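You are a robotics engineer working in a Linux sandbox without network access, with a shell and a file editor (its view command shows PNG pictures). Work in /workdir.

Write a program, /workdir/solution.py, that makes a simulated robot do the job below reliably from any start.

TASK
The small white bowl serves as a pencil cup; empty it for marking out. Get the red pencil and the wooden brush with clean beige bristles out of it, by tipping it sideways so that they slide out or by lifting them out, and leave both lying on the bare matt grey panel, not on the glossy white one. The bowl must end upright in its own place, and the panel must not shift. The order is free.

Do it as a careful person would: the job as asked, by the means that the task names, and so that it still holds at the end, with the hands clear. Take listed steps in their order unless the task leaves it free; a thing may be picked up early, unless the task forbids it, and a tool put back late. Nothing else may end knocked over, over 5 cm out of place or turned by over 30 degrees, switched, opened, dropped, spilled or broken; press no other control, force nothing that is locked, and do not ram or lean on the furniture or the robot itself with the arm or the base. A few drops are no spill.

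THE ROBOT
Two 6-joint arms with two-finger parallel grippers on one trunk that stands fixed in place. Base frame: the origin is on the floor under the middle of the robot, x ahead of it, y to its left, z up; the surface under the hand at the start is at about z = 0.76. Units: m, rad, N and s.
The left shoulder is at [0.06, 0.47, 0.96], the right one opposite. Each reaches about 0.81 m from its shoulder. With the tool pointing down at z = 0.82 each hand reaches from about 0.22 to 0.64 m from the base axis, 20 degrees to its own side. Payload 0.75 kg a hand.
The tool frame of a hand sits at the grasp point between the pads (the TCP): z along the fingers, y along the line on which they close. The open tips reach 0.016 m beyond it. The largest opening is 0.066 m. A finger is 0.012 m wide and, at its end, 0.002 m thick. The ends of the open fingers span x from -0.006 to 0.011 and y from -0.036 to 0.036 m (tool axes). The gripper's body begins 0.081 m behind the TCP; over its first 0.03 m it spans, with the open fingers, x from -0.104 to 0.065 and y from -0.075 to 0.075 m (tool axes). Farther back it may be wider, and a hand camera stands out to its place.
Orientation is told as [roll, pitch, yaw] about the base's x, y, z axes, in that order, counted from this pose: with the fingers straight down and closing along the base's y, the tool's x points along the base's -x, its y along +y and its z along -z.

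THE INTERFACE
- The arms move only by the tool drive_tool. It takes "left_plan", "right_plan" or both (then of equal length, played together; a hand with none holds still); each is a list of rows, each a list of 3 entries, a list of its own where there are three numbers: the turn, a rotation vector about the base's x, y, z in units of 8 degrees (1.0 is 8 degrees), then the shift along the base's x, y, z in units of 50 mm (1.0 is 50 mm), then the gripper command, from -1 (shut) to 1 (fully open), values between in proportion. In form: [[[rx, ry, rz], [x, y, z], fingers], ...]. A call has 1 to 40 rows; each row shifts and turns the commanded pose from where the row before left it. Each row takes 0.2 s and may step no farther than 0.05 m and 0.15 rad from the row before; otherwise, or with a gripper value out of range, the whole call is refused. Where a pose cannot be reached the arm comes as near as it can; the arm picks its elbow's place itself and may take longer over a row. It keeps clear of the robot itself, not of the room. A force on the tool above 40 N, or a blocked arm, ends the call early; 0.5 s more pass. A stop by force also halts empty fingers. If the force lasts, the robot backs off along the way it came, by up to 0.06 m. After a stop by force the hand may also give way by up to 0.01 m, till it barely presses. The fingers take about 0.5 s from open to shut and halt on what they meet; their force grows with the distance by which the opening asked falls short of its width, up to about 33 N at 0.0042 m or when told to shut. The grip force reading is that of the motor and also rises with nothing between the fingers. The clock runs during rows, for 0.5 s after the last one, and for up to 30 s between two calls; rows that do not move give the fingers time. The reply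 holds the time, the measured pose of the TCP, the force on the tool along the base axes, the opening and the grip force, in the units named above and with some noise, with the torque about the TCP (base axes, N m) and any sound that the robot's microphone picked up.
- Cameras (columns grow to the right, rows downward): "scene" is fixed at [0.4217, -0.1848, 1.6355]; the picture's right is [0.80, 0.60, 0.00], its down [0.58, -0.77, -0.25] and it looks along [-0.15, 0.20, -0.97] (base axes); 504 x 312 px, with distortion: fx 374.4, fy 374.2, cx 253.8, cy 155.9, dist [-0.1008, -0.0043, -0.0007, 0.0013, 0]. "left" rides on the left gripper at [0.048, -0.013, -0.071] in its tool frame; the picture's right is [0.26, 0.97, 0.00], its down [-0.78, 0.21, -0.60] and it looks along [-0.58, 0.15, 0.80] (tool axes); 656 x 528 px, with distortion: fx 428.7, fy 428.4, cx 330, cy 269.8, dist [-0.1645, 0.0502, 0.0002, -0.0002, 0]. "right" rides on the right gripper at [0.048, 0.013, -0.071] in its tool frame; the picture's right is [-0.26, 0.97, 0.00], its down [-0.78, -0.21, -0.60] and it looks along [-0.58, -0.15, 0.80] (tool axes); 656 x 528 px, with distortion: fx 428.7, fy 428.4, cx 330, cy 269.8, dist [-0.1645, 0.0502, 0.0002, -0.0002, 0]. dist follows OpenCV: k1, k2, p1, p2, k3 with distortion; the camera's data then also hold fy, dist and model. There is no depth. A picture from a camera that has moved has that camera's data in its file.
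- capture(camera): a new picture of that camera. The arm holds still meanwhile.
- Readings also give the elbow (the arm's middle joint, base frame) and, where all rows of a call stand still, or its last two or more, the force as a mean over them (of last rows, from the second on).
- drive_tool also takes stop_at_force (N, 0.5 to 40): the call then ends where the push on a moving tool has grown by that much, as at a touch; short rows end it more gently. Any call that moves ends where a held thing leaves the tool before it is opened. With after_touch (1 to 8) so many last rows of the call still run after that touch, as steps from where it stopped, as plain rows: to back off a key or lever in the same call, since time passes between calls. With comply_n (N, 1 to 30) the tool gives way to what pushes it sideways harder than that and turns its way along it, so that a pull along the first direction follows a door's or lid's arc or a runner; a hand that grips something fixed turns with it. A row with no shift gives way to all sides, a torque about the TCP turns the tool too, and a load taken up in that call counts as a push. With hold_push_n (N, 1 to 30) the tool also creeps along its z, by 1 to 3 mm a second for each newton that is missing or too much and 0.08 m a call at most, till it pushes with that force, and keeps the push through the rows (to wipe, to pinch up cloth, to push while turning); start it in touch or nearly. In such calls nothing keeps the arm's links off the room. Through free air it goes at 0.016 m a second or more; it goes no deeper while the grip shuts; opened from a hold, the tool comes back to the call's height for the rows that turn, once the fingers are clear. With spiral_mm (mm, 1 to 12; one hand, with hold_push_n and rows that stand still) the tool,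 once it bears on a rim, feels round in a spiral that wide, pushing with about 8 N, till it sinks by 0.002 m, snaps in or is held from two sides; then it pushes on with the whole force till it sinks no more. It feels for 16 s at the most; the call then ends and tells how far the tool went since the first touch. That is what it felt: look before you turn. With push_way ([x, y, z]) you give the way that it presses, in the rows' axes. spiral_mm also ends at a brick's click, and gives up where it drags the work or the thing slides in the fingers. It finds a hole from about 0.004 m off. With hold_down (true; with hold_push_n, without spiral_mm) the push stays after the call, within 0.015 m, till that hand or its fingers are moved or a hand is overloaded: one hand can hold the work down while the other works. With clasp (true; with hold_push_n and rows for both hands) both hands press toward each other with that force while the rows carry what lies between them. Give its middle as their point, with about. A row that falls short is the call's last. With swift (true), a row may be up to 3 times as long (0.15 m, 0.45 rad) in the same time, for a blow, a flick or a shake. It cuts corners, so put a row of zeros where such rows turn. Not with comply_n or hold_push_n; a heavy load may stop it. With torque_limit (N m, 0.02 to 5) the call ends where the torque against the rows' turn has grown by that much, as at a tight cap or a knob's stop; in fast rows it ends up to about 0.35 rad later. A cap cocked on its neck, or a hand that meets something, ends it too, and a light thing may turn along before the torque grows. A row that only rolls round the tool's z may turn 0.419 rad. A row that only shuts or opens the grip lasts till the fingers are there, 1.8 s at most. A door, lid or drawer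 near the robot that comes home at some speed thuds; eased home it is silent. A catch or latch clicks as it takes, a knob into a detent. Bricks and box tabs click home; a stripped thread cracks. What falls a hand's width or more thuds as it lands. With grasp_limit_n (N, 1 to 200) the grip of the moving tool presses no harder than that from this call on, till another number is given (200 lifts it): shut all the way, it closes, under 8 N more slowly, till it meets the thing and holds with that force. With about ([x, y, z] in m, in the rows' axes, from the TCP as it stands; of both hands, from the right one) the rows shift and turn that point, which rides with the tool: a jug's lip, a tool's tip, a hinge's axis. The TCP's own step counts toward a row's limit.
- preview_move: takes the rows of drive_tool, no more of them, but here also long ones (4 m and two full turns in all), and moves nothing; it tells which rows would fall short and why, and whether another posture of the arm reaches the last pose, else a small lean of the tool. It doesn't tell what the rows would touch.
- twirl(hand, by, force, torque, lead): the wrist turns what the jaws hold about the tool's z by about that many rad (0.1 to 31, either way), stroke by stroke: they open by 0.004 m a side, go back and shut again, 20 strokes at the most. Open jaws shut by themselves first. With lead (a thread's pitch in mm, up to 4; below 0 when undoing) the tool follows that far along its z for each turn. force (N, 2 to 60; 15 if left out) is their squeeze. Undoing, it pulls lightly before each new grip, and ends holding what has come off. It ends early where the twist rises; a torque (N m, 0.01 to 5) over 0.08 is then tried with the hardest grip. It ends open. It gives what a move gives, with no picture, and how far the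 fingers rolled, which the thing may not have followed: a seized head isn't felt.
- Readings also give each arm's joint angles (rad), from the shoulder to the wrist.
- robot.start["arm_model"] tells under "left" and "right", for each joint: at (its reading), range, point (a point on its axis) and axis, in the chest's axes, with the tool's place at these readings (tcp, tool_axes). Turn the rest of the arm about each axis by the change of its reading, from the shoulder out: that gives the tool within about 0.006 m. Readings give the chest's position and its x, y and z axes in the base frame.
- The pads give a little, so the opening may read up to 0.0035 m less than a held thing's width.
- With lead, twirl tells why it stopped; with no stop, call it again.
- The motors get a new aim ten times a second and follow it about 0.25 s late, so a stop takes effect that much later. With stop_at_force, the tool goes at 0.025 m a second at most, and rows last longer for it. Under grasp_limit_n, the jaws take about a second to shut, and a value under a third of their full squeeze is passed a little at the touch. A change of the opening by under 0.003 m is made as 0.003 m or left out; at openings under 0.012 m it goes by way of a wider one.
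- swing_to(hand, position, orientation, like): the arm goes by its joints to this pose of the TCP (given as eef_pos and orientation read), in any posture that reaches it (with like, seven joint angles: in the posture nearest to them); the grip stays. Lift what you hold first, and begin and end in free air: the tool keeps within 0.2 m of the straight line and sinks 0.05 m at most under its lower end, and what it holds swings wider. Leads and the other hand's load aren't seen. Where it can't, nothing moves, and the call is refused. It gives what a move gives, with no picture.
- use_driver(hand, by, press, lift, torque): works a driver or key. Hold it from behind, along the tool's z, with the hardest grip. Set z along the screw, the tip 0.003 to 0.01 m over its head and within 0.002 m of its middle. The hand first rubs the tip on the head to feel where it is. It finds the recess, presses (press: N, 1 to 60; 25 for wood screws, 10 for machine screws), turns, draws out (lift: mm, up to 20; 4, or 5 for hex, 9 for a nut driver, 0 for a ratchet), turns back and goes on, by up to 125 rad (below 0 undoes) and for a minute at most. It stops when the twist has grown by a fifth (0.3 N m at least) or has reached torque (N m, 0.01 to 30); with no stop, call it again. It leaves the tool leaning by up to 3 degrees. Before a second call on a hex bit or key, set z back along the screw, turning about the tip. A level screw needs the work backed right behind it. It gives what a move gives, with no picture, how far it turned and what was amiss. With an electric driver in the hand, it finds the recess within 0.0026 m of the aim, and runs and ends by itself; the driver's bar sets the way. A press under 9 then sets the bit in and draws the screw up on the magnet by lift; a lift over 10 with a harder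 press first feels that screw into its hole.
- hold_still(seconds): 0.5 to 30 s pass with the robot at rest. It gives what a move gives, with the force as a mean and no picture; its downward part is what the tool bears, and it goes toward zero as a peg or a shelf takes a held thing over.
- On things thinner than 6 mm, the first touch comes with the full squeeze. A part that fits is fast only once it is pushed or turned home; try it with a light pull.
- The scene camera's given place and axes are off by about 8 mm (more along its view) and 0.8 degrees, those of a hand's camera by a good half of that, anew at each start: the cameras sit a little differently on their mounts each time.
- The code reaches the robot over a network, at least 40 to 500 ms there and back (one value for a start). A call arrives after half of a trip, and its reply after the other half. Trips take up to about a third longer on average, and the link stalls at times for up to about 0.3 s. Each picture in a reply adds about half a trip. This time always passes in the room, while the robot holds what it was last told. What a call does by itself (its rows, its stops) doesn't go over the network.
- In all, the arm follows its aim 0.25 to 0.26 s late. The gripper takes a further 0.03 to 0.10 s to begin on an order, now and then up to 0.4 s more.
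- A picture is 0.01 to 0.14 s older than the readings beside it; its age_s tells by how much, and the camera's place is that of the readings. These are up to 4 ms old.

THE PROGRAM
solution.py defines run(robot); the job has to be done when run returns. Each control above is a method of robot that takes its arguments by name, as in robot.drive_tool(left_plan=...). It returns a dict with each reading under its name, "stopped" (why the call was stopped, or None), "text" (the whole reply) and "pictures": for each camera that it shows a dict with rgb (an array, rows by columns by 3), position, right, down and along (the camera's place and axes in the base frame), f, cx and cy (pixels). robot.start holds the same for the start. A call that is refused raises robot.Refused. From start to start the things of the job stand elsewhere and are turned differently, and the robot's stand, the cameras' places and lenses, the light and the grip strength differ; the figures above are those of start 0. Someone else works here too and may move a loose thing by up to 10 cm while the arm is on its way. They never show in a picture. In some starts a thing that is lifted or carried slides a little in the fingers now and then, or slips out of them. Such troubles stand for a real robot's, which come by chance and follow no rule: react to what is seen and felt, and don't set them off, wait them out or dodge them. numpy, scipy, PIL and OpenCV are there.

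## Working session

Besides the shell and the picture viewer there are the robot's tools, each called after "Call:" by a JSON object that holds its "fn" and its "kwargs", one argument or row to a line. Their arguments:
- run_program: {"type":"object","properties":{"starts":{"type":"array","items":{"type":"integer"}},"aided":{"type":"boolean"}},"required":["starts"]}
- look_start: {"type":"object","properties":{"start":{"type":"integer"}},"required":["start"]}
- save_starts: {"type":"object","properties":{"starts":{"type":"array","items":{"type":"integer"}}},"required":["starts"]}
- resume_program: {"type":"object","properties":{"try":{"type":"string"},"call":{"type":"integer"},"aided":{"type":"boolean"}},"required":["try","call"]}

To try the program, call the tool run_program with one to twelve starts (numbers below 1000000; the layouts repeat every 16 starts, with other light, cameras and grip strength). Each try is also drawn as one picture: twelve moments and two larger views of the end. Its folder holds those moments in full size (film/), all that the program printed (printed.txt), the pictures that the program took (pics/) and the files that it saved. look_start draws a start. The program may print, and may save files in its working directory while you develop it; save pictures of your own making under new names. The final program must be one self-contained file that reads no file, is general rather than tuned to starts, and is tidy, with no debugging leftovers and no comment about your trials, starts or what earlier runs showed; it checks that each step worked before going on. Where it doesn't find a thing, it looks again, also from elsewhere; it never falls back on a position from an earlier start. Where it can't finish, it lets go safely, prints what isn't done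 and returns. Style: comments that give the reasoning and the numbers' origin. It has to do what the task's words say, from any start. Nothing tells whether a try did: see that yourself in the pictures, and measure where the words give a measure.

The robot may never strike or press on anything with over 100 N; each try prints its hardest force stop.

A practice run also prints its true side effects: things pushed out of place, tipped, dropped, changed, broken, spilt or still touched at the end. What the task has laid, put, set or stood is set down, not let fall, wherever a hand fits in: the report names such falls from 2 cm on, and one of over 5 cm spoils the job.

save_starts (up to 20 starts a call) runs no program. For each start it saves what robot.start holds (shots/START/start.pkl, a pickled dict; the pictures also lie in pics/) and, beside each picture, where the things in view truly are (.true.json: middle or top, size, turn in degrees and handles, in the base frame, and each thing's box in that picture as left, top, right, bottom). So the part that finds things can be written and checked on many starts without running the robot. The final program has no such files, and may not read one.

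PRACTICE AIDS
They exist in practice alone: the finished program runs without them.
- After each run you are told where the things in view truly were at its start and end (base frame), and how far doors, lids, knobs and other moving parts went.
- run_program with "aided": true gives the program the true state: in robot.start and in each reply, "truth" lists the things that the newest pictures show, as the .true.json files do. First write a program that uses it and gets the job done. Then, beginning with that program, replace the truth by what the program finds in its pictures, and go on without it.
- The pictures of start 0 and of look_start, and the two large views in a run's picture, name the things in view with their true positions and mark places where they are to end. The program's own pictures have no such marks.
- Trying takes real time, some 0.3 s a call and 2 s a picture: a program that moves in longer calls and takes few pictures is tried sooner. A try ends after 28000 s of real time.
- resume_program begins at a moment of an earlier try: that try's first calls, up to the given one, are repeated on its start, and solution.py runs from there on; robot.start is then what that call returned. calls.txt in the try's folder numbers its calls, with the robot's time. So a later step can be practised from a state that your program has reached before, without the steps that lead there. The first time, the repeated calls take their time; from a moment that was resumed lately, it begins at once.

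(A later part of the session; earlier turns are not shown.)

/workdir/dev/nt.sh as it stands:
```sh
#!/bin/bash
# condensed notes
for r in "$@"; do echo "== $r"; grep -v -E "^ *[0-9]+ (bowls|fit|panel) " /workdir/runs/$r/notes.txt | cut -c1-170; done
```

Call:
{"fn": "run_program", "kwargs": {
  "starts": [12,13,14,15,16,17,18,19,3,23,26,27],
  "aided": true
}}

```text
start 12: the program ran to its end; ended at 101 s after 65 calls; force stops 0; side effects: none; picture: runs/011_start12/film.png
truly, at the start (base frame, m): pencil middle [0.435, 0.099, 0.81], turned -90.0 degrees; bare panel top [0.389, -0.119, 0.768], turned -6.0 degrees; paint brush middle [0.46, 0.099, 0.809], turned -93.0 degrees; bare panel middle [0.389, -0.119, 0.764], turned -4.0 degrees; small bowl middle [0.45, 0.06, 0.786], turned -90.0 degrees; unpainted slat middle [0.58, 0.3, 0.764], turned -89.0 degrees; unpainted slat middle [0.586, 0.348, 0.764], turned -90.0 degrees; unpainted slat middle [0.58, 0.396, 0.764], turned -87.0 degrees; unpainted slat middle [0.586, 0.444, 0.764], turned -90.0 degrees; unpainted slat middle [0.58, 0.492, 0.764], turned -91.0 degrees; painted board middle [0.655, -0.114, 0.764], turned -91.0 degrees; pink-and-green slat middle [0.682, -0.088, 0.772], turned -90.0 degrees; red-streaked slat middle [0.682, -0.122, 0.772], turned -92.0 degrees; red-blotched slat middle [0.682, -0.059, 0.772], turned -88.0 degrees; blue-dabbed slat middle [0.681, -0.155, 0.772], turned -91.0 degrees; red-tipped slat middle [0.677, -0.182, 0.772], turned -92.0 degrees
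truly, at the end (base frame, m): pencil middle [0.36, -0.115, 0.772], turned -74.0 degrees; bare panel top [0.389, -0.119, 0.768], turned -6.0 degrees; paint brush middle [0.412, -0.124, 0.772], turned -74.0 degrees; veined round pebble middle [0.491, -0.59, 0.767], turned 66.0 degrees; chipped pebble middle [0.506, -0.59, 0.768], turned 111.0 degrees; round pebble middle [0.5, -0.606, 0.769], turned -29.0 degrees; small veined angular pebble middle [0.515, -0.58, 0.767], turned 22.0 degrees; glue brush middle [0.54, -0.463, 0.764], turned 38.0 degrees; speckled round pebble middle [0.5, -0.623, 0.767], turned -142.0 degrees; large angular pebble middle [0.529, -0.591, 0.771], turned -136.0 degrees; veined angular pebble middle [0.519, -0.614, 0.767], turned 40.0 degrees; small veined round pebble middle [0.499, -0.637, 0.767], turned -80.0 degrees; speckled long pebble middle [0.512, -0.629, 0.766], turned 34.0 degrees; speckled round pebble middle [0.5, -0.655, 0.767], turned 147.0 degrees; long pebble middle [0.552, -0.58, 0.767], turned 14.0 degrees; speckled round pebble middle [0.515, -0.644, 0.77], turned -163.0 degrees
The pencil and the brush lie on the grey panel.

start 13: the program ran to its end; ended at 100 s after 65 calls; force stops 0; side effects: none; picture: runs/011_start13/film.png
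truly, at the start (base frame, m): pencil middle [0.435, 0.049, 0.81], turned -90.0 degrees; bare panel top [0.393, -0.167, 0.768], turned 72.0 degrees; paint brush middle [0.46, 0.049, 0.809], turned -93.0 degrees; bare panel middle [0.393, -0.167, 0.764], turned 74.0 degrees; small bowl middle [0.45, 0.01, 0.786], turned -90.0 degrees; painted board middle [0.655, -0.164, 0.764], turned -91.0 degrees; unpainted slat middle [0.58, 0.25, 0.764], turned -89.0 degrees; red-tipped slat middle [0.677, -0.232, 0.772], turned -92.0 degrees; blue-dabbed slat middle [0.681, -0.205, 0.772], turned -91.0 degrees; red-streaked slat middle [0.682, -0.172, 0.772], turned -92.0 degrees; paper sheet middle [0.65, -0.35, 0.76], its own corners [[0.501, -0.245, 0.76], [0.501, -0.455, 0.761], [0.798, -0.455, 0.761], [0.798, -0.245, 0.76]], 100% lying open; glued panel middle [0.657, -0.343, 0.764], turned -88.0 degrees; pink-and-green slat middle [0.682, -0.139, 0.772], turned -90.0 degrees; unpainted slat middle [0.586, 0.298, 0.764], turned -90.0 degrees; red-blotched slat middle [0.682, -0.109, 0.772], turned -88.0 degrees; glue brush middle [0.54, -0.513, 0.764], turned 38.0 degrees
truly, at the end (base frame, m): pencil middle [0.388, -0.19, 0.772], turned -175.0 degrees; bare panel top [0.393, -0.167, 0.768], turned 72.0 degrees; paint brush middle [0.403, -0.146, 0.772], turned -175.0 degrees; glue brush middle [0.54, -0.513, 0.764], turned 38.0 degrees; veined round pebble middle [0.491, -0.64, 0.767], turned 66.0 degrees; chipped pebble middle [0.506, -0.64, 0.768], turned 111.0 degrees; small veined angular pebble middle [0.515, -0.63, 0.767], turned 22.0 degrees; round pebble middle [0.5, -0.656, 0.769], turned -29.0 degrees; unpainted slat middle [0.58, 0.442, 0.764], turned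 -91.0 degrees; large angular pebble middle [0.529, -0.641, 0.771], turned -136.0 degrees; speckled round pebble middle [0.499, -0.673, 0.767], turned -142.0 degrees; unpainted slat middle [0.586, 0.394, 0.764], turned -90.0 degrees; veined angular pebble middle [0.518, -0.664, 0.767], turned 40.0 degrees; long pebble middle [0.552, -0.63, 0.767], turned 14.0 degrees; unpainted slat middle [0.58, 0.346, 0.764], turned -87.0 degrees; angular pebble middle [0.546, -0.65, 0.768], turned 112.0 degrees
The pencil and the brush lie on the grey panel.

start 14: the program ran to its end; ended at 100 s after 65 calls; force stops 0; side effects: none; picture: runs/011_start14/film.png
truly, at the start (base frame, m): pencil middle [0.435, 0.049, 0.81], turned -90.0 degrees; bare panel top [0.412, -0.176, 0.768], turned 10.0 degrees; paint brush middle [0.46, 0.049, 0.809], turned -93.0 degrees; bare panel middle [0.412, -0.176, 0.764], turned 12.0 degrees; small bowl middle [0.45, 0.01, 0.786], turned -90.0 degrees; unpainted slat middle [0.58, 0.25, 0.764], turned -89.0 degrees; unpainted slat middle [0.586, 0.298, 0.764], turned -90.0 degrees; painted board middle [0.655, -0.164, 0.764], turned -91.0 degrees; red-tipped slat middle [0.677, -0.232, 0.772], turned -92.0 degrees; blue-dabbed slat middle [0.681, -0.205, 0.772], turned -91.0 degrees; unpainted slat middle [0.58, 0.346, 0.764], turned -87.0 degrees; paper sheet middle [0.65, -0.35, 0.76], its own corners [[0.502, -0.245, 0.76], [0.502, -0.455, 0.761], [0.798, -0.455, 0.761], [0.799, -0.245, 0.76]], 100% lying open; glued panel middle [0.657, -0.343, 0.764], turned -88.0 degrees; red-streaked slat middle [0.682, -0.172, 0.772], turned -92.0 degrees; pink-and-green slat middle [0.682, -0.138, 0.772], turned -90.0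 degrees; red-blotched slat middle [0.682, -0.109, 0.772], turned -88.0 degrees
truly, at the end (base frame, m): pencil middle [0.388, -0.178, 0.772], turned -96.0 degrees; bare panel top [0.412, -0.176, 0.768], turned 10.0 degrees; paint brush middle [0.438, -0.17, 0.772], turned -99.0 degrees; glue brush middle [0.54, -0.513, 0.764], turned 38.0 degrees; veined round pebble middle [0.491, -0.64, 0.767], turned 66.0 degrees; chipped pebble middle [0.506, -0.64, 0.768], turned 111.0 degrees; small veined angular pebble middle [0.515, -0.63, 0.767], turned 22.0 degrees; round pebble middle [0.5, -0.656, 0.769], turned -29.0 degrees; unpainted slat middle [0.58, 0.442, 0.764], turned -91.0 degrees; large angular pebble middle [0.529, -0.641, 0.771], turned -136.0 degrees; unpainted slat middle [0.586, 0.394, 0.764], turned -90.0 degrees; veined angular pebble middle [0.519, -0.664, 0.767], turned 40.0 degrees; long pebble middle [0.552, -0.63, 0.767], turned 14.0 degrees; unpainted slat middle [0.58, 0.346, 0.764], turned -87.0 degrees; angular pebble middle [0.537, -0.665, 0.769], turned -60.0 degrees; angular pebble middle [0.547, -0.65, 0.768], turned 112.0 degrees
The pencil and the brush lie on the grey panel.

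start 15: the program ran to its end; ended at 264 s after 160 calls; force stops 0; side effects: none; picture: runs/011_start15/film.png
truly, at the start (base frame, m): pencil middle [0.435, 0.149, 0.81], turned -90.0 degrees; bare panel top [0.415, -0.138, 0.768], turned 33.0 degrees; paint brush middle [0.46, 0.149, 0.809], turned -93.0 degrees; small bowl middle [0.45, 0.11, 0.786], turned -90.0 degrees; bare panel middle [0.415, -0.138, 0.764], turned 35.0 degrees; unpainted slat middle [0.58, 0.35, 0.764], turned -89.0 degrees; unpainted slat middle [0.586, 0.398, 0.764], turned -90.0 degrees; unpainted slat middle [0.58, 0.446, 0.764], turned -87.0 degrees; red-blotched slat middle [0.682, -0.009, 0.772], turned -88.0 degrees; pink-and-green slat middle [0.682, -0.038, 0.772], turned -90.0 degrees; painted board middle [0.655, -0.064, 0.764], turned -91.0 degrees; unpainted slat middle [0.586, 0.494, 0.764], turned -90.0 degrees; lid middle [0.78, 0.16, 0.806], turned -90.0 degrees; lid middle [0.78, 0.25, 0.806], turned -90.0 degrees
truly, at the end (base frame, m): pencil middle [0.395, -0.15, 0.772], turned -74.0 degrees; bare panel top [0.415, -0.138, 0.768], turned 33.0 degrees; paint brush middle [0.436, -0.121, 0.772], turned -75.0 degrees; veined round pebble middle [0.491, -0.54, 0.767], turned 66.0 degrees; small long pebble middle [0.5, -0.528, 0.766], turned -166.0 degrees; round pebble middle [0.5, -0.556, 0.769], turned -29.0 degrees; chipped pebble middle [0.506, -0.54, 0.768], turned 111.0 degrees; small veined angular pebble middle [0.515, -0.53, 0.767], turned 22.0 degrees; speckled round pebble middle [0.5, -0.573, 0.767], turned -142.0 degrees; small veined round pebble middle [0.499, -0.587, 0.767], turned -80.0 degrees; large angular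 pebble middle [0.529, -0.541, 0.771], turned -136.0 degrees; veined angular pebble middle [0.519, -0.564, 0.767], turned 40.0 degrees; speckled long pebble middle [0.512, -0.579, 0.766], turned 34.0 degrees; speckled round pebble middle [0.5, -0.605, 0.767], turned 147.0 degrees; speckled round pebble middle [0.515, -0.594, 0.77], turned -163.0 degrees; round pebble middle [0.495, -0.624, 0.77], turned 125.0 degrees
Setback: the left arm stopped: stopped in row 7 (left hand): the held thing left the tool; the commanded pose is now the measured one
Setback: the left hand has no room at the pencil
Setback: the left arm stopped: stopped in row 6 (left hand): the held thing left the tool; the commanded pose is now the measured one
Setback: the left hand has no room at the pencil
The pencil and the brush lie on the grey panel.

start 16: the program ran to its end; ended at 111 s after 65 calls; force stops 0; side effects: none; picture: runs/011_start16/film.png
truly, at the start (base frame, m): pencil middle [0.435, 0.149, 0.81], turned -90.0 degrees; bare panel top [0.348, -0.121, 0.768], turned -72.0 degrees; paint brush middle [0.46, 0.149, 0.809], turned -93.0 degrees; bare panel middle [0.348, -0.121, 0.764], turned -70.0 degrees; small bowl middle [0.45, 0.11, 0.786], turned -90.0 degrees; painted board middle [0.655, -0.064, 0.764], turned -91.0 degrees; red-streaked slat middle [0.682, -0.072, 0.772], turned -92.0 degrees; pink-and-green slat middle [0.682, -0.039, 0.772], turned -90.0 degrees; blue-dabbed slat middle [0.681, -0.105, 0.772], turned -91.0 degrees; red-tipped slat middle [0.677, -0.132, 0.772], turned -92.0 degrees; red-blotched slat middle [0.682, -0.009, 0.772], turned -88.0 degrees; unpainted slat middle [0.58, 0.35, 0.764], turned -89.0 degrees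; paper sheet middle [0.65, -0.25, 0.76], its own corners [[0.501, -0.145, 0.76], [0.501, -0.355, 0.761], [0.798, -0.355, 0.761], [0.798, -0.145, 0.76]], 100% lying open; glued panel middle [0.657, -0.243, 0.764], turned -88.0 degrees; unpainted slat middle [0.586, 0.398, 0.764], turned -90.0 degrees
truly, at the end (base frame, m): pencil middle [0.344, -0.132, 0.772], turned -11.0 degrees; bare panel top [0.348, -0.121, 0.768], turned -72.0 degrees; paint brush middle [0.339, -0.097, 0.772], turned -7.0 degrees; veined round pebble middle [0.491, -0.54, 0.767], turned 66.0 degrees; small long pebble middle [0.5, -0.528, 0.766], turned -166.0 degrees; round pebble middle [0.5, -0.556, 0.769], turned -29.0 degrees; chipped pebble middle [0.506, -0.54, 0.768], turned 111.0 degrees; small veined angular pebble middle [0.515, -0.53, 0.767], turned 22.0 degrees; speckled round pebble middle [0.499, -0.573, 0.767], turned -142.0 degrees; small veined round pebble middle [0.499, -0.587, 0.767], turned -80.0 degrees; large angular pebble middle [0.529, -0.541, 0.771], turned -136.0 degrees; veined angular pebble middle [0.518, -0.564, 0.767], turned 40.0 degrees; speckled long pebble middle [0.512, -0.579, 0.766], turned 34.0 degrees; speckled round pebble middle [0.5, -0.605, 0.767], turned 147.0 degrees; speckled round pebble middle [0.515, -0.594, 0.77], turned -163.0 degrees; round pebble middle [0.495, -0.624, 0.77], turned 125.0 degrees
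The pencil and the brush lie on the grey panel.

start 17: the program ran to its end; ended at 86 s after 65 calls; force stops 0; side effects: none; picture: runs/011_start17/film.png
truly, at the start (base frame, m): pencil middle [0.435, 0.049, 0.81], turned -90.0 degrees; bare panel top [0.393, -0.197, 0.768], turned 155.0 degrees; paint brush middle [0.46, 0.049, 0.809], turned -93.0 degrees; small bowl middle [0.45, 0.01, 0.786], turned -90.0 degrees; bare panel middle [0.393, -0.197, 0.764], turned 157.0 degrees; unpainted slat middle [0.58, 0.25, 0.764], turned -89.0 degrees; unpainted slat middle [0.586, 0.298, 0.764], turned -90.0 degrees; painted board middle [0.655, -0.164, 0.764], turned -91.0 degrees; red-tipped slat middle [0.677, -0.232, 0.772], turned -92.0 degrees; blue-dabbed slat middle [0.681, -0.205, 0.772], turned -91.0 degrees; red-streaked slat middle [0.682, -0.172, 0.772], turned -92.0 degrees; pink-and-green slat middle [0.682, -0.138, 0.772], turned -90.0 degrees; red-blotched slat middle [0.682, -0.109, 0.772], turned -88.0 degrees; unpainted slat middle [0.58, 0.346, 0.764], turned -87.0 degrees; paper sheet middle [0.65, -0.35, 0.76], its own corners [[0.502, -0.245, 0.76], [0.502, -0.455, 0.761], [0.798, -0.455, 0.761], [0.799, -0.245, 0.76]], 100% lying open; glued panel middle [0.657, -0.343, 0.764], turned -88.0 degrees
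truly, at the end (base frame, m): pencil middle [0.364, -0.183, 0.772], turned -133.0 degrees; bare panel top [0.393, -0.197, 0.768], turned 155.0 degrees; paint brush middle [0.417, -0.202, 0.772], turned -132.0 degrees; glue brush middle [0.54, -0.513, 0.764], turned 38.0 degrees; veined round pebble middle [0.491, -0.64, 0.767], turned 66.0 degrees; chipped pebble middle [0.506, -0.64, 0.768], turned 111.0 degrees; small veined angular pebble middle [0.515, -0.63, 0.767], turned 22.0 degrees; round pebble middle [0.5, -0.656, 0.769], turned -29.0 degrees; unpainted slat middle [0.58, 0.442, 0.764], turned -91.0 degrees; large angular pebble middle [0.529, -0.641, 0.771], turned -136.0 degrees; unpainted slat middle [0.586, 0.394, 0.764], turned -90.0 degrees; veined angular pebble middle [0.519, -0.664, 0.767], turned 40.0 degrees; bare panel middle [0.393, -0.197, 0.764], turned 157.0 degrees; long pebble middle [0.552, -0.63, 0.767], turned 14.0 degrees; unpainted slat middle [0.58, 0.346, 0.764], turned -87.0 degrees; angular pebble middle [0.537, -0.665, 0.769], turned -60.0 degrees
The pencil and the brush lie on the grey panel.

start 18: the program ran to its end; ended at 96 s after 65 calls; force stops 0; side effects: none; picture: runs/011_start18/film.png
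truly, at the start (base frame, m): pencil middle [0.485, 0.049, 0.81], turned -90.0 degrees; bare panel top [0.465, -0.208, 0.768], turned -109.0 degrees; paint brush middle [0.51, 0.049, 0.809], turned -93.0 degrees; bare panel middle [0.465, -0.208, 0.764], turned -107.0 degrees; small bowl middle [0.5, 0.01, 0.786], turned -90.0 degrees; painted board middle [0.705, -0.164, 0.764], turned -91.0 degrees; red-streaked slat middle [0.732, -0.172, 0.772], turned -92.0 degrees; pink-and-green slat middle [0.732, -0.139, 0.772], turned -90.0 degrees; blue-dabbed slat middle [0.731, -0.205, 0.772], turned -91.0 degrees; red-tipped slat middle [0.727, -0.232, 0.772], turned -92.0 degrees; red-blotched slat middle [0.732, -0.109, 0.772], turned -88.0 degrees; unpainted slat middle [0.63, 0.25, 0.764], turned -89.0 degrees; paper sheet middle [0.7, -0.35, 0.76], its own corners [[0.551, -0.245, 0.76], [0.551, -0.455, 0.761], [0.848, -0.455, 0.761], [0.848, -0.245, 0.76]], 100% lying open; glued panel middle [0.707, -0.343, 0.764], turned -88.0 degrees; unpainted slat middle [0.636, 0.298, 0.764], turned -90.0 degrees; unpainted slat middle [0.63, 0.346, 0.764], turned -87.0 degrees
truly, at the end (base frame, m): pencil middle [0.471, -0.191, 0.772], turned -179.0 degrees; bare panel top [0.465, -0.208, 0.768], turned -109.0 degrees; paint brush middle [0.457, -0.25, 0.772], turned 177.0 degrees; glue brush middle [0.59, -0.513, 0.764], turned 38.0 degrees; chipped pebble middle [0.556, -0.64, 0.768], turned 111.0 degrees; bare panel middle [0.465, -0.208, 0.764], turned -107.0 degrees; small veined angular pebble middle [0.565, -0.63, 0.767], turned 22.0 degrees; round pebble middle [0.55, -0.656, 0.769], turned -29.0 degrees; unpainted slat middle [0.63, 0.442, 0.764], turned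 -91.0 degrees; speckled round pebble middle [0.549, -0.673, 0.767], turned -142.0 degrees; large angular pebble middle [0.579, -0.641, 0.771], turned -136.0 degrees; veined angular pebble middle [0.568, -0.664, 0.767], turned 40.0 degrees; unpainted slat middle [0.636, 0.394, 0.764], turned -90.0 degrees; long pebble middle [0.602, -0.63, 0.767], turned 14.0 degrees; unpainted slat middle [0.63, 0.346, 0.764], turned -87.0 degrees; angular pebble middle [0.587, -0.665, 0.769], turned -60.0 degrees
The pencil and the brush lie on the grey panel.

start 19: the program ran to its end; ended at 124 s after 65 calls; force stops 0; side effects: none; picture: runs/011_start19/film.png
truly, at the start (base frame, m): pencil middle [0.435, 0.049, 0.81], turned -90.0 degrees; bare panel top [0.321, -0.201, 0.768], turned -102.0 degrees; paint brush middle [0.46, 0.049, 0.809], turned -93.0 degrees; small bowl middle [0.45, 0.01, 0.786], turned -90.0 degrees; bare panel middle [0.321, -0.201, 0.764], turned -100.0 degrees; unpainted slat middle [0.58, 0.25, 0.764], turned -89.0 degrees; unpainted slat middle [0.586, 0.298, 0.764], turned -90.0 degrees; unpainted slat middle [0.58, 0.346, 0.764], turned -87.0 degrees; painted board middle [0.655, -0.164, 0.764], turned -91.0 degrees; unpainted slat middle [0.586, 0.394, 0.764], turned -90.0 degrees
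truly, at the end (base frame, m): pencil middle [0.314, -0.23, 0.772], turned -170.0 degrees; bare panel top [0.321, -0.201, 0.768], turned -102.0 degrees; paint brush middle [0.326, -0.18, 0.772], turned -170.0 degrees; glue brush middle [0.54, -0.513, 0.764], turned 38.0 degrees; veined round pebble middle [0.491, -0.64, 0.767], turned 66.0 degrees; chipped pebble middle [0.506, -0.64, 0.768], turned 111.0 degrees; small veined angular pebble middle [0.515, -0.63, 0.767], turned 22.0 degrees; round pebble middle [0.5, -0.656, 0.769], turned -29.0 degrees; unpainted slat middle [0.58, 0.442, 0.764], turned -91.0 degrees; bare panel middle [0.321, -0.201, 0.764], turned -100.0 degrees; large angular pebble middle [0.529, -0.641, 0.771], turned -136.0 degrees; speckled round pebble middle [0.499, -0.673, 0.767], turned -142.0 degrees; unpainted slat middle [0.586, 0.394, 0.764], turned -90.0 degrees; veined angular pebble middle [0.518, -0.664, 0.767], turned 40.0 degrees; long pebble middle [0.552, -0.63, 0.767], turned 14.0 degrees; unpainted slat middle [0.58, 0.346, 0.764], turned -87.0 degrees
The pencil and the brush lie on the grey panel.

start 3: the program ran to its end; ended at 96 s after 65 calls; force stops 0; side effects: none; picture: runs/011_start3/film.png
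truly, at the start (base frame, m): pencil middle [0.435, 0.049, 0.81], turned -90.0 degrees; bare panel top [0.321, -0.201, 0.768], turned -102.0 degrees; paint brush middle [0.46, 0.049, 0.809], turned -93.0 degrees; small bowl middle [0.45, 0.01, 0.786], turned -90.0 degrees; bare panel middle [0.321, -0.201, 0.764], turned -100.0 degrees; unpainted slat middle [0.58, 0.25, 0.764], turned -89.0 degrees; unpainted slat middle [0.586, 0.298, 0.764], turned -90.0 degrees; unpainted slat middle [0.58, 0.346, 0.764], turned -87.0 degrees; unpainted slat middle [0.586, 0.394, 0.764], turned -90.0 degrees; unpainted slat middle [0.58, 0.442, 0.764], turned -91.0 degrees; painted board middle [0.655, -0.164, 0.764], turned -91.0 degrees; lid middle [0.78, 0.15, 0.806], turned -90.0 degrees; red-tipped slat middle [0.677, -0.232, 0.772], turned -92.0 degrees; paper sheet middle [0.65, -0.35, 0.76], its own corners [[0.502, -0.245, 0.76], [0.502, -0.455, 0.761], [0.798, -0.455, 0.761], [0.799, -0.245, 0.76]], 100% lying open; blue-dabbed slat middle [0.681, -0.205, 0.772], turned -91.0 degrees; glued panel middle [0.657, -0.343, 0.764], turned -88.0 degrees
truly, at the end (base frame, m): pencil middle [0.314, -0.233, 0.772], turned -169.0 degrees; bare panel top [0.321, -0.201, 0.768], turned -102.0 degrees; paint brush middle [0.326, -0.181, 0.772], turned -170.0 degrees; glue brush middle [0.54, -0.513, 0.764], turned 38.0 degrees; veined round pebble middle [0.491, -0.64, 0.767], turned 66.0 degrees; chipped pebble middle [0.506, -0.64, 0.768], turned 111.0 degrees; small veined angular pebble middle [0.515, -0.63, 0.767], turned 22.0 degrees; round pebble middle [0.5, -0.656, 0.769], turned -29.0 degrees; unpainted slat middle [0.58, 0.442, 0.764], turned -91.0 degrees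; bare panel middle [0.321, -0.201, 0.764], turned -100.0 degrees; large angular pebble middle [0.529, -0.641, 0.771], turned -136.0 degrees; speckled round pebble middle [0.5, -0.673, 0.767], turned -142.0 degrees; unpainted slat middle [0.586, 0.394, 0.764], turned -90.0 degrees; veined angular pebble middle [0.519, -0.664, 0.767], turned 40.0 degrees; long pebble middle [0.552, -0.63, 0.767], turned 14.0 degrees; unpainted slat middle [0.58, 0.346, 0.764], turned -87.0 degrees
The pencil and the brush lie on the grey panel.

start 23: the program ran to its end; ended at 105 s after 65 calls; force stops 0; side effects: none; picture: runs/011_start23/film.png
truly, at the start (base frame, m): pencil middle [0.435, 0.099, 0.81], turned -90.0 degrees; bare panel top [0.321, -0.14, 0.768], turned 166.0 degrees; paint brush middle [0.46, 0.099, 0.809], turned -93.0 degrees; small bowl middle [0.45, 0.06, 0.786], turned -90.0 degrees; bare panel middle [0.321, -0.14, 0.764], turned 168.0 degrees; unpainted slat middle [0.58, 0.3, 0.764], turned -89.0 degrees; unpainted slat middle [0.586, 0.348, 0.764], turned -90.0 degrees; unpainted slat middle [0.58, 0.396, 0.764], turned -87.0 degrees; unpainted slat middle [0.586, 0.444, 0.764], turned -90.0 degrees; red-blotched slat middle [0.682, -0.059, 0.772], turned -88.0 degrees; painted board middle [0.655, -0.114, 0.764], turned -91.0 degrees; lid middle [0.78, 0.2, 0.806], turned -90.0 degrees; lid middle [0.78, 0.11, 0.806], turned -90.0 degrees; pink-and-green slat middle [0.682, -0.088, 0.772], turned -90.0 degrees; unpainted slat middle [0.58, 0.492, 0.764], turned -91.0 degrees; red-streaked slat middle [0.682, -0.122, 0.772], turned -92.0 degrees
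truly, at the end (base frame, m): pencil middle [0.29, -0.134, 0.772], turned -82.0 degrees; bare panel top [0.321, -0.14, 0.768], turned 166.0 degrees; paint brush middle [0.34, -0.146, 0.772], turned -83.0 degrees; veined round pebble middle [0.491, -0.59, 0.767], turned 66.0 degrees; chipped pebble middle [0.506, -0.59, 0.768], turned 111.0 degrees; round pebble middle [0.5, -0.606, 0.769], turned -29.0 degrees; small veined angular pebble middle [0.515, -0.58, 0.767], turned 22.0 degrees; glue brush middle [0.54, -0.463, 0.764], turned 38.0 degrees; speckled round pebble middle [0.5, -0.623, 0.767], turned -142.0 degrees; large angular pebble middle [0.529, -0.591, 0.771], turned -136.0 degrees; small veined round pebble middle [0.499, -0.637, 0.767], turned -80.0 degrees; veined angular pebble middle [0.519, -0.614, 0.767], turned 40.0 degrees; speckled long pebble middle [0.512, -0.629, 0.766], turned 34.0 degrees; speckled round pebble middle [0.5, -0.655, 0.767], turned 147.0 degrees; speckled round pebble middle [0.515, -0.644, 0.77], turned -163.0 degrees; long pebble middle [0.552, -0.58, 0.767], turned 14.0 degrees
The pencil and the brush lie on the grey panel.

start 26: the program ran to its end; ended at 94 s after 65 calls; force stops 0; side effects: none; picture: runs/011_start26/film.png
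truly, at the start (base frame, m): pencil middle [0.435, 0.099, 0.81], turned -90.0 degrees; bare panel top [0.429, -0.172, 0.768], turned -158.0 degrees; paint brush middle [0.46, 0.099, 0.809], turned -93.0 degrees; bare panel middle [0.429, -0.172, 0.764], turned -156.0 degrees; small bowl middle [0.45, 0.06, 0.786], turned -90.0 degrees; unpainted slat middle [0.58, 0.3, 0.764], turned -89.0 degrees; painted board middle [0.655, -0.114, 0.764], turned -91.0 degrees; red-tipped slat middle [0.677, -0.182, 0.772], turned -92.0 degrees; paper sheet middle [0.65, -0.3, 0.76], its own corners [[0.501, -0.195, 0.76], [0.501, -0.405, 0.761], [0.798, -0.405, 0.761], [0.798, -0.195, 0.76]], 100% lying open; glued panel middle [0.657, -0.293, 0.764], turned -88.0 degrees; blue-dabbed slat middle [0.681, -0.155, 0.772], turned -91.0 degrees; red-streaked slat middle [0.682, -0.122, 0.772], turned -92.0 degrees; unpainted slat middle [0.586, 0.348, 0.764], turned -90.0 degrees; glue brush middle [0.54, -0.463, 0.764], turned 38.0 degrees; pink-and-green slat middle [0.682, -0.089, 0.772], turned -90.0 degrees; red-blotched slat middle [0.682, -0.059, 0.772], turned -88.0 degrees
truly, at the end (base frame, m): pencil middle [0.453, -0.17, 0.772], turned -87.0 degrees; bare panel top [0.429, -0.172, 0.768], turned -158.0 degrees; paint brush middle [0.404, -0.188, 0.772], turned -89.0 degrees; veined round pebble middle [0.491, -0.59, 0.767], turned 66.0 degrees; chipped pebble middle [0.506, -0.59, 0.768], turned 111.0 degrees; round pebble middle [0.5, -0.606, 0.769], turned -29.0 degrees; small veined angular pebble middle [0.515, -0.58, 0.767], turned 22.0 degrees; glue brush middle [0.54, -0.463, 0.764], turned 38.0 degrees; speckled round pebble middle [0.499, -0.623,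 0.767], turned -142.0 degrees; large angular pebble middle [0.529, -0.591, 0.771], turned -136.0 degrees; veined angular pebble middle [0.518, -0.614, 0.767], turned 40.0 degrees; small veined round pebble middle [0.499, -0.637, 0.767], turned -80.0 degrees; speckled long pebble middle [0.512, -0.629, 0.766], turned 34.0 degrees; speckled round pebble middle [0.5, -0.655, 0.767], turned 147.0 degrees; long pebble middle [0.552, -0.58, 0.767], turned 14.0 degrees; speckled round pebble middle [0.515, -0.644, 0.77], turned -163.0 degrees
The pencil and the brush lie on the grey panel.

start 27: the program ran to its end; ended at 105 s after 65 calls; force stops 0; side effects: none; picture: runs/011_start27/film.png
truly, at the start (base frame, m): pencil middle [0.435, 0.049, 0.81], turned -90.0 degrees; bare panel top [0.418, -0.232, 0.768], turned -72.0 degrees; paint brush middle [0.46, 0.049, 0.809], turned -93.0 degrees; bare panel middle [0.418, -0.232, 0.764], turned -70.0 degrees; small bowl middle [0.45, 0.01, 0.786], turned -90.0 degrees; unpainted slat middle [0.58, 0.25, 0.764], turned -89.0 degrees; unpainted slat middle [0.586, 0.298, 0.764], turned -90.0 degrees; unpainted slat middle [0.58, 0.346, 0.764], turned -87.0 degrees; paper sheet middle [0.65, -0.35, 0.76], its own corners [[0.501, -0.245, 0.76], [0.501, -0.455, 0.761], [0.798, -0.455, 0.761], [0.798, -0.245, 0.76]], 100% lying open; glued panel middle [0.657, -0.343, 0.764], turned -88.0 degrees; red-tipped slat middle [0.677, -0.232, 0.772], turned -92.0 degrees; glue brush middle [0.54, -0.513, 0.764], turned 38.0 degrees; painted board middle [0.655, -0.164, 0.764], turned -91.0 degrees; blue-dabbed slat middle [0.681, -0.205, 0.772], turned -91.0 degrees; red-streaked slat middle [0.682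, -0.172, 0.772], turned -92.0 degrees; unpainted slat middle [0.586, 0.394, 0.764], turned -90.0 degrees
truly, at the end (base frame, m): pencil middle [0.425, -0.245, 0.772], turned -140.0 degrees; bare panel top [0.418, -0.232, 0.768], turned -72.0 degrees; paint brush middle [0.407, -0.199, 0.772], turned -141.0 degrees; glue brush middle [0.54, -0.513, 0.764], turned 38.0 degrees; veined round pebble middle [0.491, -0.64, 0.767], turned 66.0 degrees; chipped pebble middle [0.506, -0.64, 0.768], turned 111.0 degrees; small veined angular pebble middle [0.515, -0.63, 0.767], turned 22.0 degrees; round pebble middle [0.5, -0.656, 0.769], turned -29.0 degrees; unpainted slat middle [0.58, 0.442, 0.764], turned -91.0 degrees; bare panel middle [0.418, -0.232, 0.764], turned -70.0 degrees; large angular pebble middle [0.529, -0.641, 0.771], turned -136.0 degrees; speckled round pebble middle [0.499, -0.673, 0.767], turned -142.0 degrees; unpainted slat middle [0.586, 0.394, 0.764], turned -90.0 degrees; veined angular pebble middle [0.518, -0.664, 0.767], turned 40.0 degrees; small veined round pebble middle [0.499, -0.687, 0.767], turned -80.0 degrees; long pebble middle [0.552, -0.63, 0.767], turned 14.0 degrees
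The pencil and the brush lie on the grey panel.
```

```bash
cd /workdir && python dev/ev.py 011 | cut -c1-175;  dev/nt.sh 011_start15 | grep -v "close fit" | cut -c1-150
```

```text
011_start3 n=65 pen m8 z772 bru m18 z772 gap48 dpanel 0/0 dbowl 0 | grasp -0/1/0 -0/-0/-0 | w 13.8 4.6 | rel -1/-1/-1 1/1/0 | misfit 1.1
011_start12 n=65 pen m13 z772 bru m16 z772 gap48 dpanel 0/0 dbowl 0 | grasp 0/1/0 1/1/-1 | w 14.6 5.9 | rel -2/-0/-1 -1/0/-1 | misfit 1.6
011_start13 n=65 pen m14 z772 bru m17 z772 gap43 dpanel 0/0 dbowl 0 | grasp -0/-0/-0 -0/0/1 | w 14.7 5.9 | rel -2/-1/-2 0/3/1 | misfit 2.0
011_start14 n=65 pen m11 z772 bru m16 z772 gap45 dpanel 0/0 dbowl 0 | grasp -0/-0/-0 0/-0/0 | w 14.4 5.0 | rel -1/-2/-1 0/0/0 | misfit 2.3
011_start15 n=160 pen m12 z772 bru m14 z772 gap46 dpanel 0/0 dbowl 0 | grasp -2/-1/0 0/0/-1 0/1/-2 2/1/-1 -0/-3/1 | w 14.6 14.6 13.0 14.8 6.0 | rel -1/1/1 1/2/2 1/-1/1 | misfi
       25 SETBACK Setback('the left arm stopped: stopped in row 7 (left hand): the held thing left the tool; the commanded pose is now the measured
       37 SETBACK Setback('the left hand has no room at the pencil')
       57 SETBACK Setback('the left arm stopped: stopped in row 6 (left hand): the held thing left the tool; the commanded pose is now the measured
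       69 SETBACK Setback('the left hand has no room at the pencil')
011_start16 n=65 pen m13 z772 bru m14 z772 gap28 dpanel 0/0 dbowl 0 | grasp -0/-0/-0 -1/-1/-0 | w 14.4 6.0 | rel 0/1/-0 -0/-1/0 | misfit 2.9
011_start17 n=65 pen m13 z772 bru m11 z772 gap51 dpanel 0/0 dbowl 0 | grasp -1/1/0 -1/0/-0 | w 14.3 6.2 | rel 1/-1/1 0/1/-0 | misfit 1.7
011_start18 n=65 pen m15 z772 bru m9 z772 gap54 dpanel 0/0 dbowl 0 | grasp -0/0/-0 -0/1/0 | w 5.0 13.2 | rel -0/-1/-1 -0/2/0 | misfit 2.7
011_start19 n=65 pen m12 z772 bru m18 z772 gap47 dpanel 0/0 dbowl 0 | grasp -0/1/1 -0/-0/-2 | w 14.4 6.1 | rel 0/1/-1 -0/1/-0 | misfit 1.4
011_start23 n=65 pen m11 z772 bru m17 z772 gap47 dpanel 0/0 dbowl 0 | grasp 1/-1/0 1/-2/2 | w 14.6 5.0 | rel -0/-1/2 -0/0/-0 | misfit 1.7
011_start26 n=65 pen m7 z772 bru m13 z772 gap47 dpanel 0/0 dbowl 1 | grasp 1/1/0 1/-1/-0 | w 4.0 14.5 | rel 1/-0/0 0/-2/-0 | misfit 2.7
011_start27 n=65 pen m13 z772 bru m10 z772 gap46 dpanel 0/0 dbowl 0 | grasp -1/-1/-0 -0/-1/-1 | w 14.4 6.0 | rel 1/-0/1 1/-0/1 | misfit 2.7
== 011_start15
  5    TRUE pencil [435. 149. 810.] -90.0 23 [0.778, 0.842]
  5    TRUE paint brush [460. 149. 809.] -93.0 20 [0.776, 0.842]
  5 survey [panel [ 404. -138.] yaw 36.0] [436. 108. 811.] [pen [421.  147.2 811. ] yaw 90.7 rise 20.8] [bru [446.2 144.5 810.9] yaw 87.7 rise 20.8] F
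  5 plan [left c=1.6 final=True s=53 way=1 lean=-20 -> [bru [ 384.6 -152.1  772. ] yaw 111.0 rise 0.0]]
  7    TRUE bare panel [ 415. -138.  764.] 35.0 0 [0.76, 0.768]
  7    TRUE small bowl [450. 110. 786.] -90.0 0 [0.76, 0.811]
 15 plan [left c=1.6 final=True s=43 way=1 lean=-25 -> [bru [ 397.8 -152.7  772. ] yaw 112.0 rise 0.0]]
 23 at grasp [-1.7 -0.9  0.4] [ 0.16 -0.15  0.39]
 24 grip 0.0146
 25 STOPPED stopped in row 7 (left hand): the held thing left the tool; the commanded pose is now the measured one time: 39.0 | left_eef_pos: [0.4623,
 25 SETBACK Setback('the left arm stopped: stopped in row 7 (left hand): the held thing left the tool; the commanded pose is now the measured one')
 29    TRUE pencil [435. 149. 810.] -89.0 23 [0.778, 0.842]
 29    TRUE paint brush [455. 155. 810.] -96.0 29 [0.767, 0.854]
 29 survey [panel [ 418. -140.] yaw 36.0] [450. 108. 811.] [pen [433.9 146.9 811. ] yaw 90.8 rise 20.8] [bru [453.8 151.8 810.8] yaw 86.3 rise 21.0] F
 29 plan [left c=3.6 final=True s=43 way=1 lean=-25 -> [pen [ 398.6 -154.1  771.8] yaw 106.0 rise 0.0]]
 37 SETBACK Setback('the left hand has no room at the pencil')
 39 survey [panel [ 418. -138.] yaw 36.0] [450. 110. 811.] [pen [433.6 148.4 811. ] yaw 90.9 rise 20.8] [bru [453.3 153.4 810.8] yaw 85.6 rise 21.0] F
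 39 plan [left c=3.2 final=True s=58 way=1 lean=-20 -> [bru [ 398.6 -152.1  772. ] yaw 111.0 rise 0.0]]
 47 plan [left c=1.6 final=True s=38 way=1 lean=-25 -> [bru [ 398.5 -152.1  772. ] yaw 112.0 rise 0.0]]
 55 at grasp [ 0.1  0.4 -0.6] [-0.09 -0.2   0.13]
 56 grip 0.0146
 57 STOPPED stopped in row 6 (left hand): the held thing left the tool; the commanded pose is now the measured one time: 92.8 | left_eef_pos: [0.457, 
 57 SETBACK Setback('the left arm stopped: stopped in row 6 (left hand): the held thing left the tool; the commanded pose is now the measured one')
 61    TRUE pencil [435. 149. 810.] -90.0 23 [0.778, 0.842]
 61    TRUE paint brush [451. 155. 810.] -88.0 29 [0.767, 0.853]
 61 survey [panel [ 416. -138.] yaw 36.0] [450. 110. 811.] [pen [433.2 146.5 811.1] yaw 89.4 rise 21.2] [bru [450.2 153.1 810.8] yaw 94.2 rise 20.8] F
 61 plan [left c=5.1 final=False s=-19 way=1 lean=-5 -> [pen [270.   30.  763.8] yaw 90.0 rise 0.0]]
 69 SETBACK Setback('the left hand has no room at the pencil')
 71 survey [panel [ 418. -138.] yaw 36.0] [452. 108. 811.] [pen [434.6 146.  811. ] yaw 89.5 rise 20.9] [bru [451.9 151.9 810.8] yaw 94.4 rise 21.0] F
 71 plan [left c=3.7 final=True s=34 way=1 lean=-30 -> [bru [ 398.6 -152.1  772. ] yaw 111.0 rise 0.0]]
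 79 plan [left c=5.3 final=False s=26 way=1 lean=-10 -> [bru [285.  45. 764.] yaw 90.0 rise 0.0]]
 87 at grasp [ 0.3  0.8 -2. ] [-0.3   0.05 -0.13]
 88 grip 0.0130
 91    TRUE pencil [439. 148. 810.] -91.0 75 [0.778, 0.841]
 91    TRUE paint brush [284.  46. 865.] -94.0 2 [0.858, 0.872]
 91    TRUE small bowl [450. 110. 786.] -89.0 0 [0.76, 0.811]
 91 hover [bru [284.8  43.9 869.3] yaw 90.1 rise -0.5]
 95 at release [-0.9  0.9  0.6] [bru [283.8  45.9 772.4] yaw 89.4 rise -0.0]
100    TRUE paint brush [281.  48. 764.] -95.0 0 [0.759, 0.769]
100 survey [panel [ 418. -140.] yaw 36.0] [450. 108. 811.] [pen [437.9 145.6 811. ] yaw 88.4 rise 20.5] [bru [283.7  42.9 768. ] yaw 86.3 rise 0.0] Fa
100 plan [right c=0.1 final=True s=0 way=-1 lean=0 -> [bru [ 437.4 -125.9  772. ] yaw 106.0 rise 0.0]]
110 plan [right c=0.1 final=True s=-15 way=-1 lean=0 -> [bru [ 436.2 -122.4  772. ] yaw 105.4 rise 0.0]]
118 at grasp [ 1.6  1.1 -0.6] [-0.07  0.45  0.07]
119 grip 0.0148
122    TRUE paint brush [ 436. -125.  867.] -75.0 1 [0.862, 0.873]
122 hover [bru [ 438.2 -125.8  867.4] yaw 105.6 rise 0.5]
126 at release [1.1 1.8 2.1] [bru [ 437.4 -120.6  779.2] yaw 105.5 rise 0.2]
131    TRUE paint brush [ 436. -121.  772.] -75.0 0 [0.767, 0.777]
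131 survey [panel [ 416. -136.] yaw 36.0] [450. 112. 811.] [pen [436.5 149.3 811. ] yaw 88.4 rise 20.5] [bru [ 437.5 -120.2  768. ] yaw 104.8 rise 0.0
131 plan [left c=1.8 final=True s=43 way=1 lean=-25 -> [pen [ 396.6 -150.1  771.8] yaw 106.0 rise 0.0]]
139 plan [left c=1.9 final=True s=48 way=1 lean=-25 -> [pen [ 398.3 -153.   771.8] yaw 107.0 rise 0.0]]
147 at grasp [-0.1 -2.7  1.1] [0.59 0.16 0.53]
148 grip 0.0060
151    TRUE pencil [ 396. -147.  862.] -74.0 71 [0.855, 0.868]
151 hover [pen [ 398.6 -151.9  861. ] yaw 107.0 rise 0.3]
155 at release [ 0.8 -1.   1.1] [pen [ 399.3 -154.   785.1] yaw 107.2 rise -0.3]
160    TRUE pencil [ 395. -150.  772.] -74.0 72 [0.767, 0.777]
160 survey [panel [ 418. -138.] yaw 36.0] [450. 110. 811.] [pen [ 398.4 -150.3  768. ] yaw 106.3 rise 0.0] [bru [ 438.8 -122.7  768. ] yaw 104.7 rise 
160 cpu 20.1
```

```bash
cd /workdir && python - <<'E'
import pickle,glob,numpy as np
for r in sorted(glob.glob('runs/0[01]*')):
    try: start,log=pickle.load(open(r+'/log.pkl','rb'))
    except Exception: continue
    first={};moved={}
    for i,rep in enumerate([start]+[l[2] for l in log]):
        if not isinstance(rep,dict): continue
        for t in rep.get('truth',[]) or []:
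            if 'centre' in t and not any(w in t['name'] for w in('pencil','paint brush','pebble','unpainted','lid')):
                c=first.setdefault(t['name'],t['centre'])
                if np.linalg.norm(np.subtract(c,t['centre']))>0.006: moved.setdefault(t['name'],(i,c,t['centre']))
    if moved: print(r,moved)
print('done')
E
```

```text
done
```

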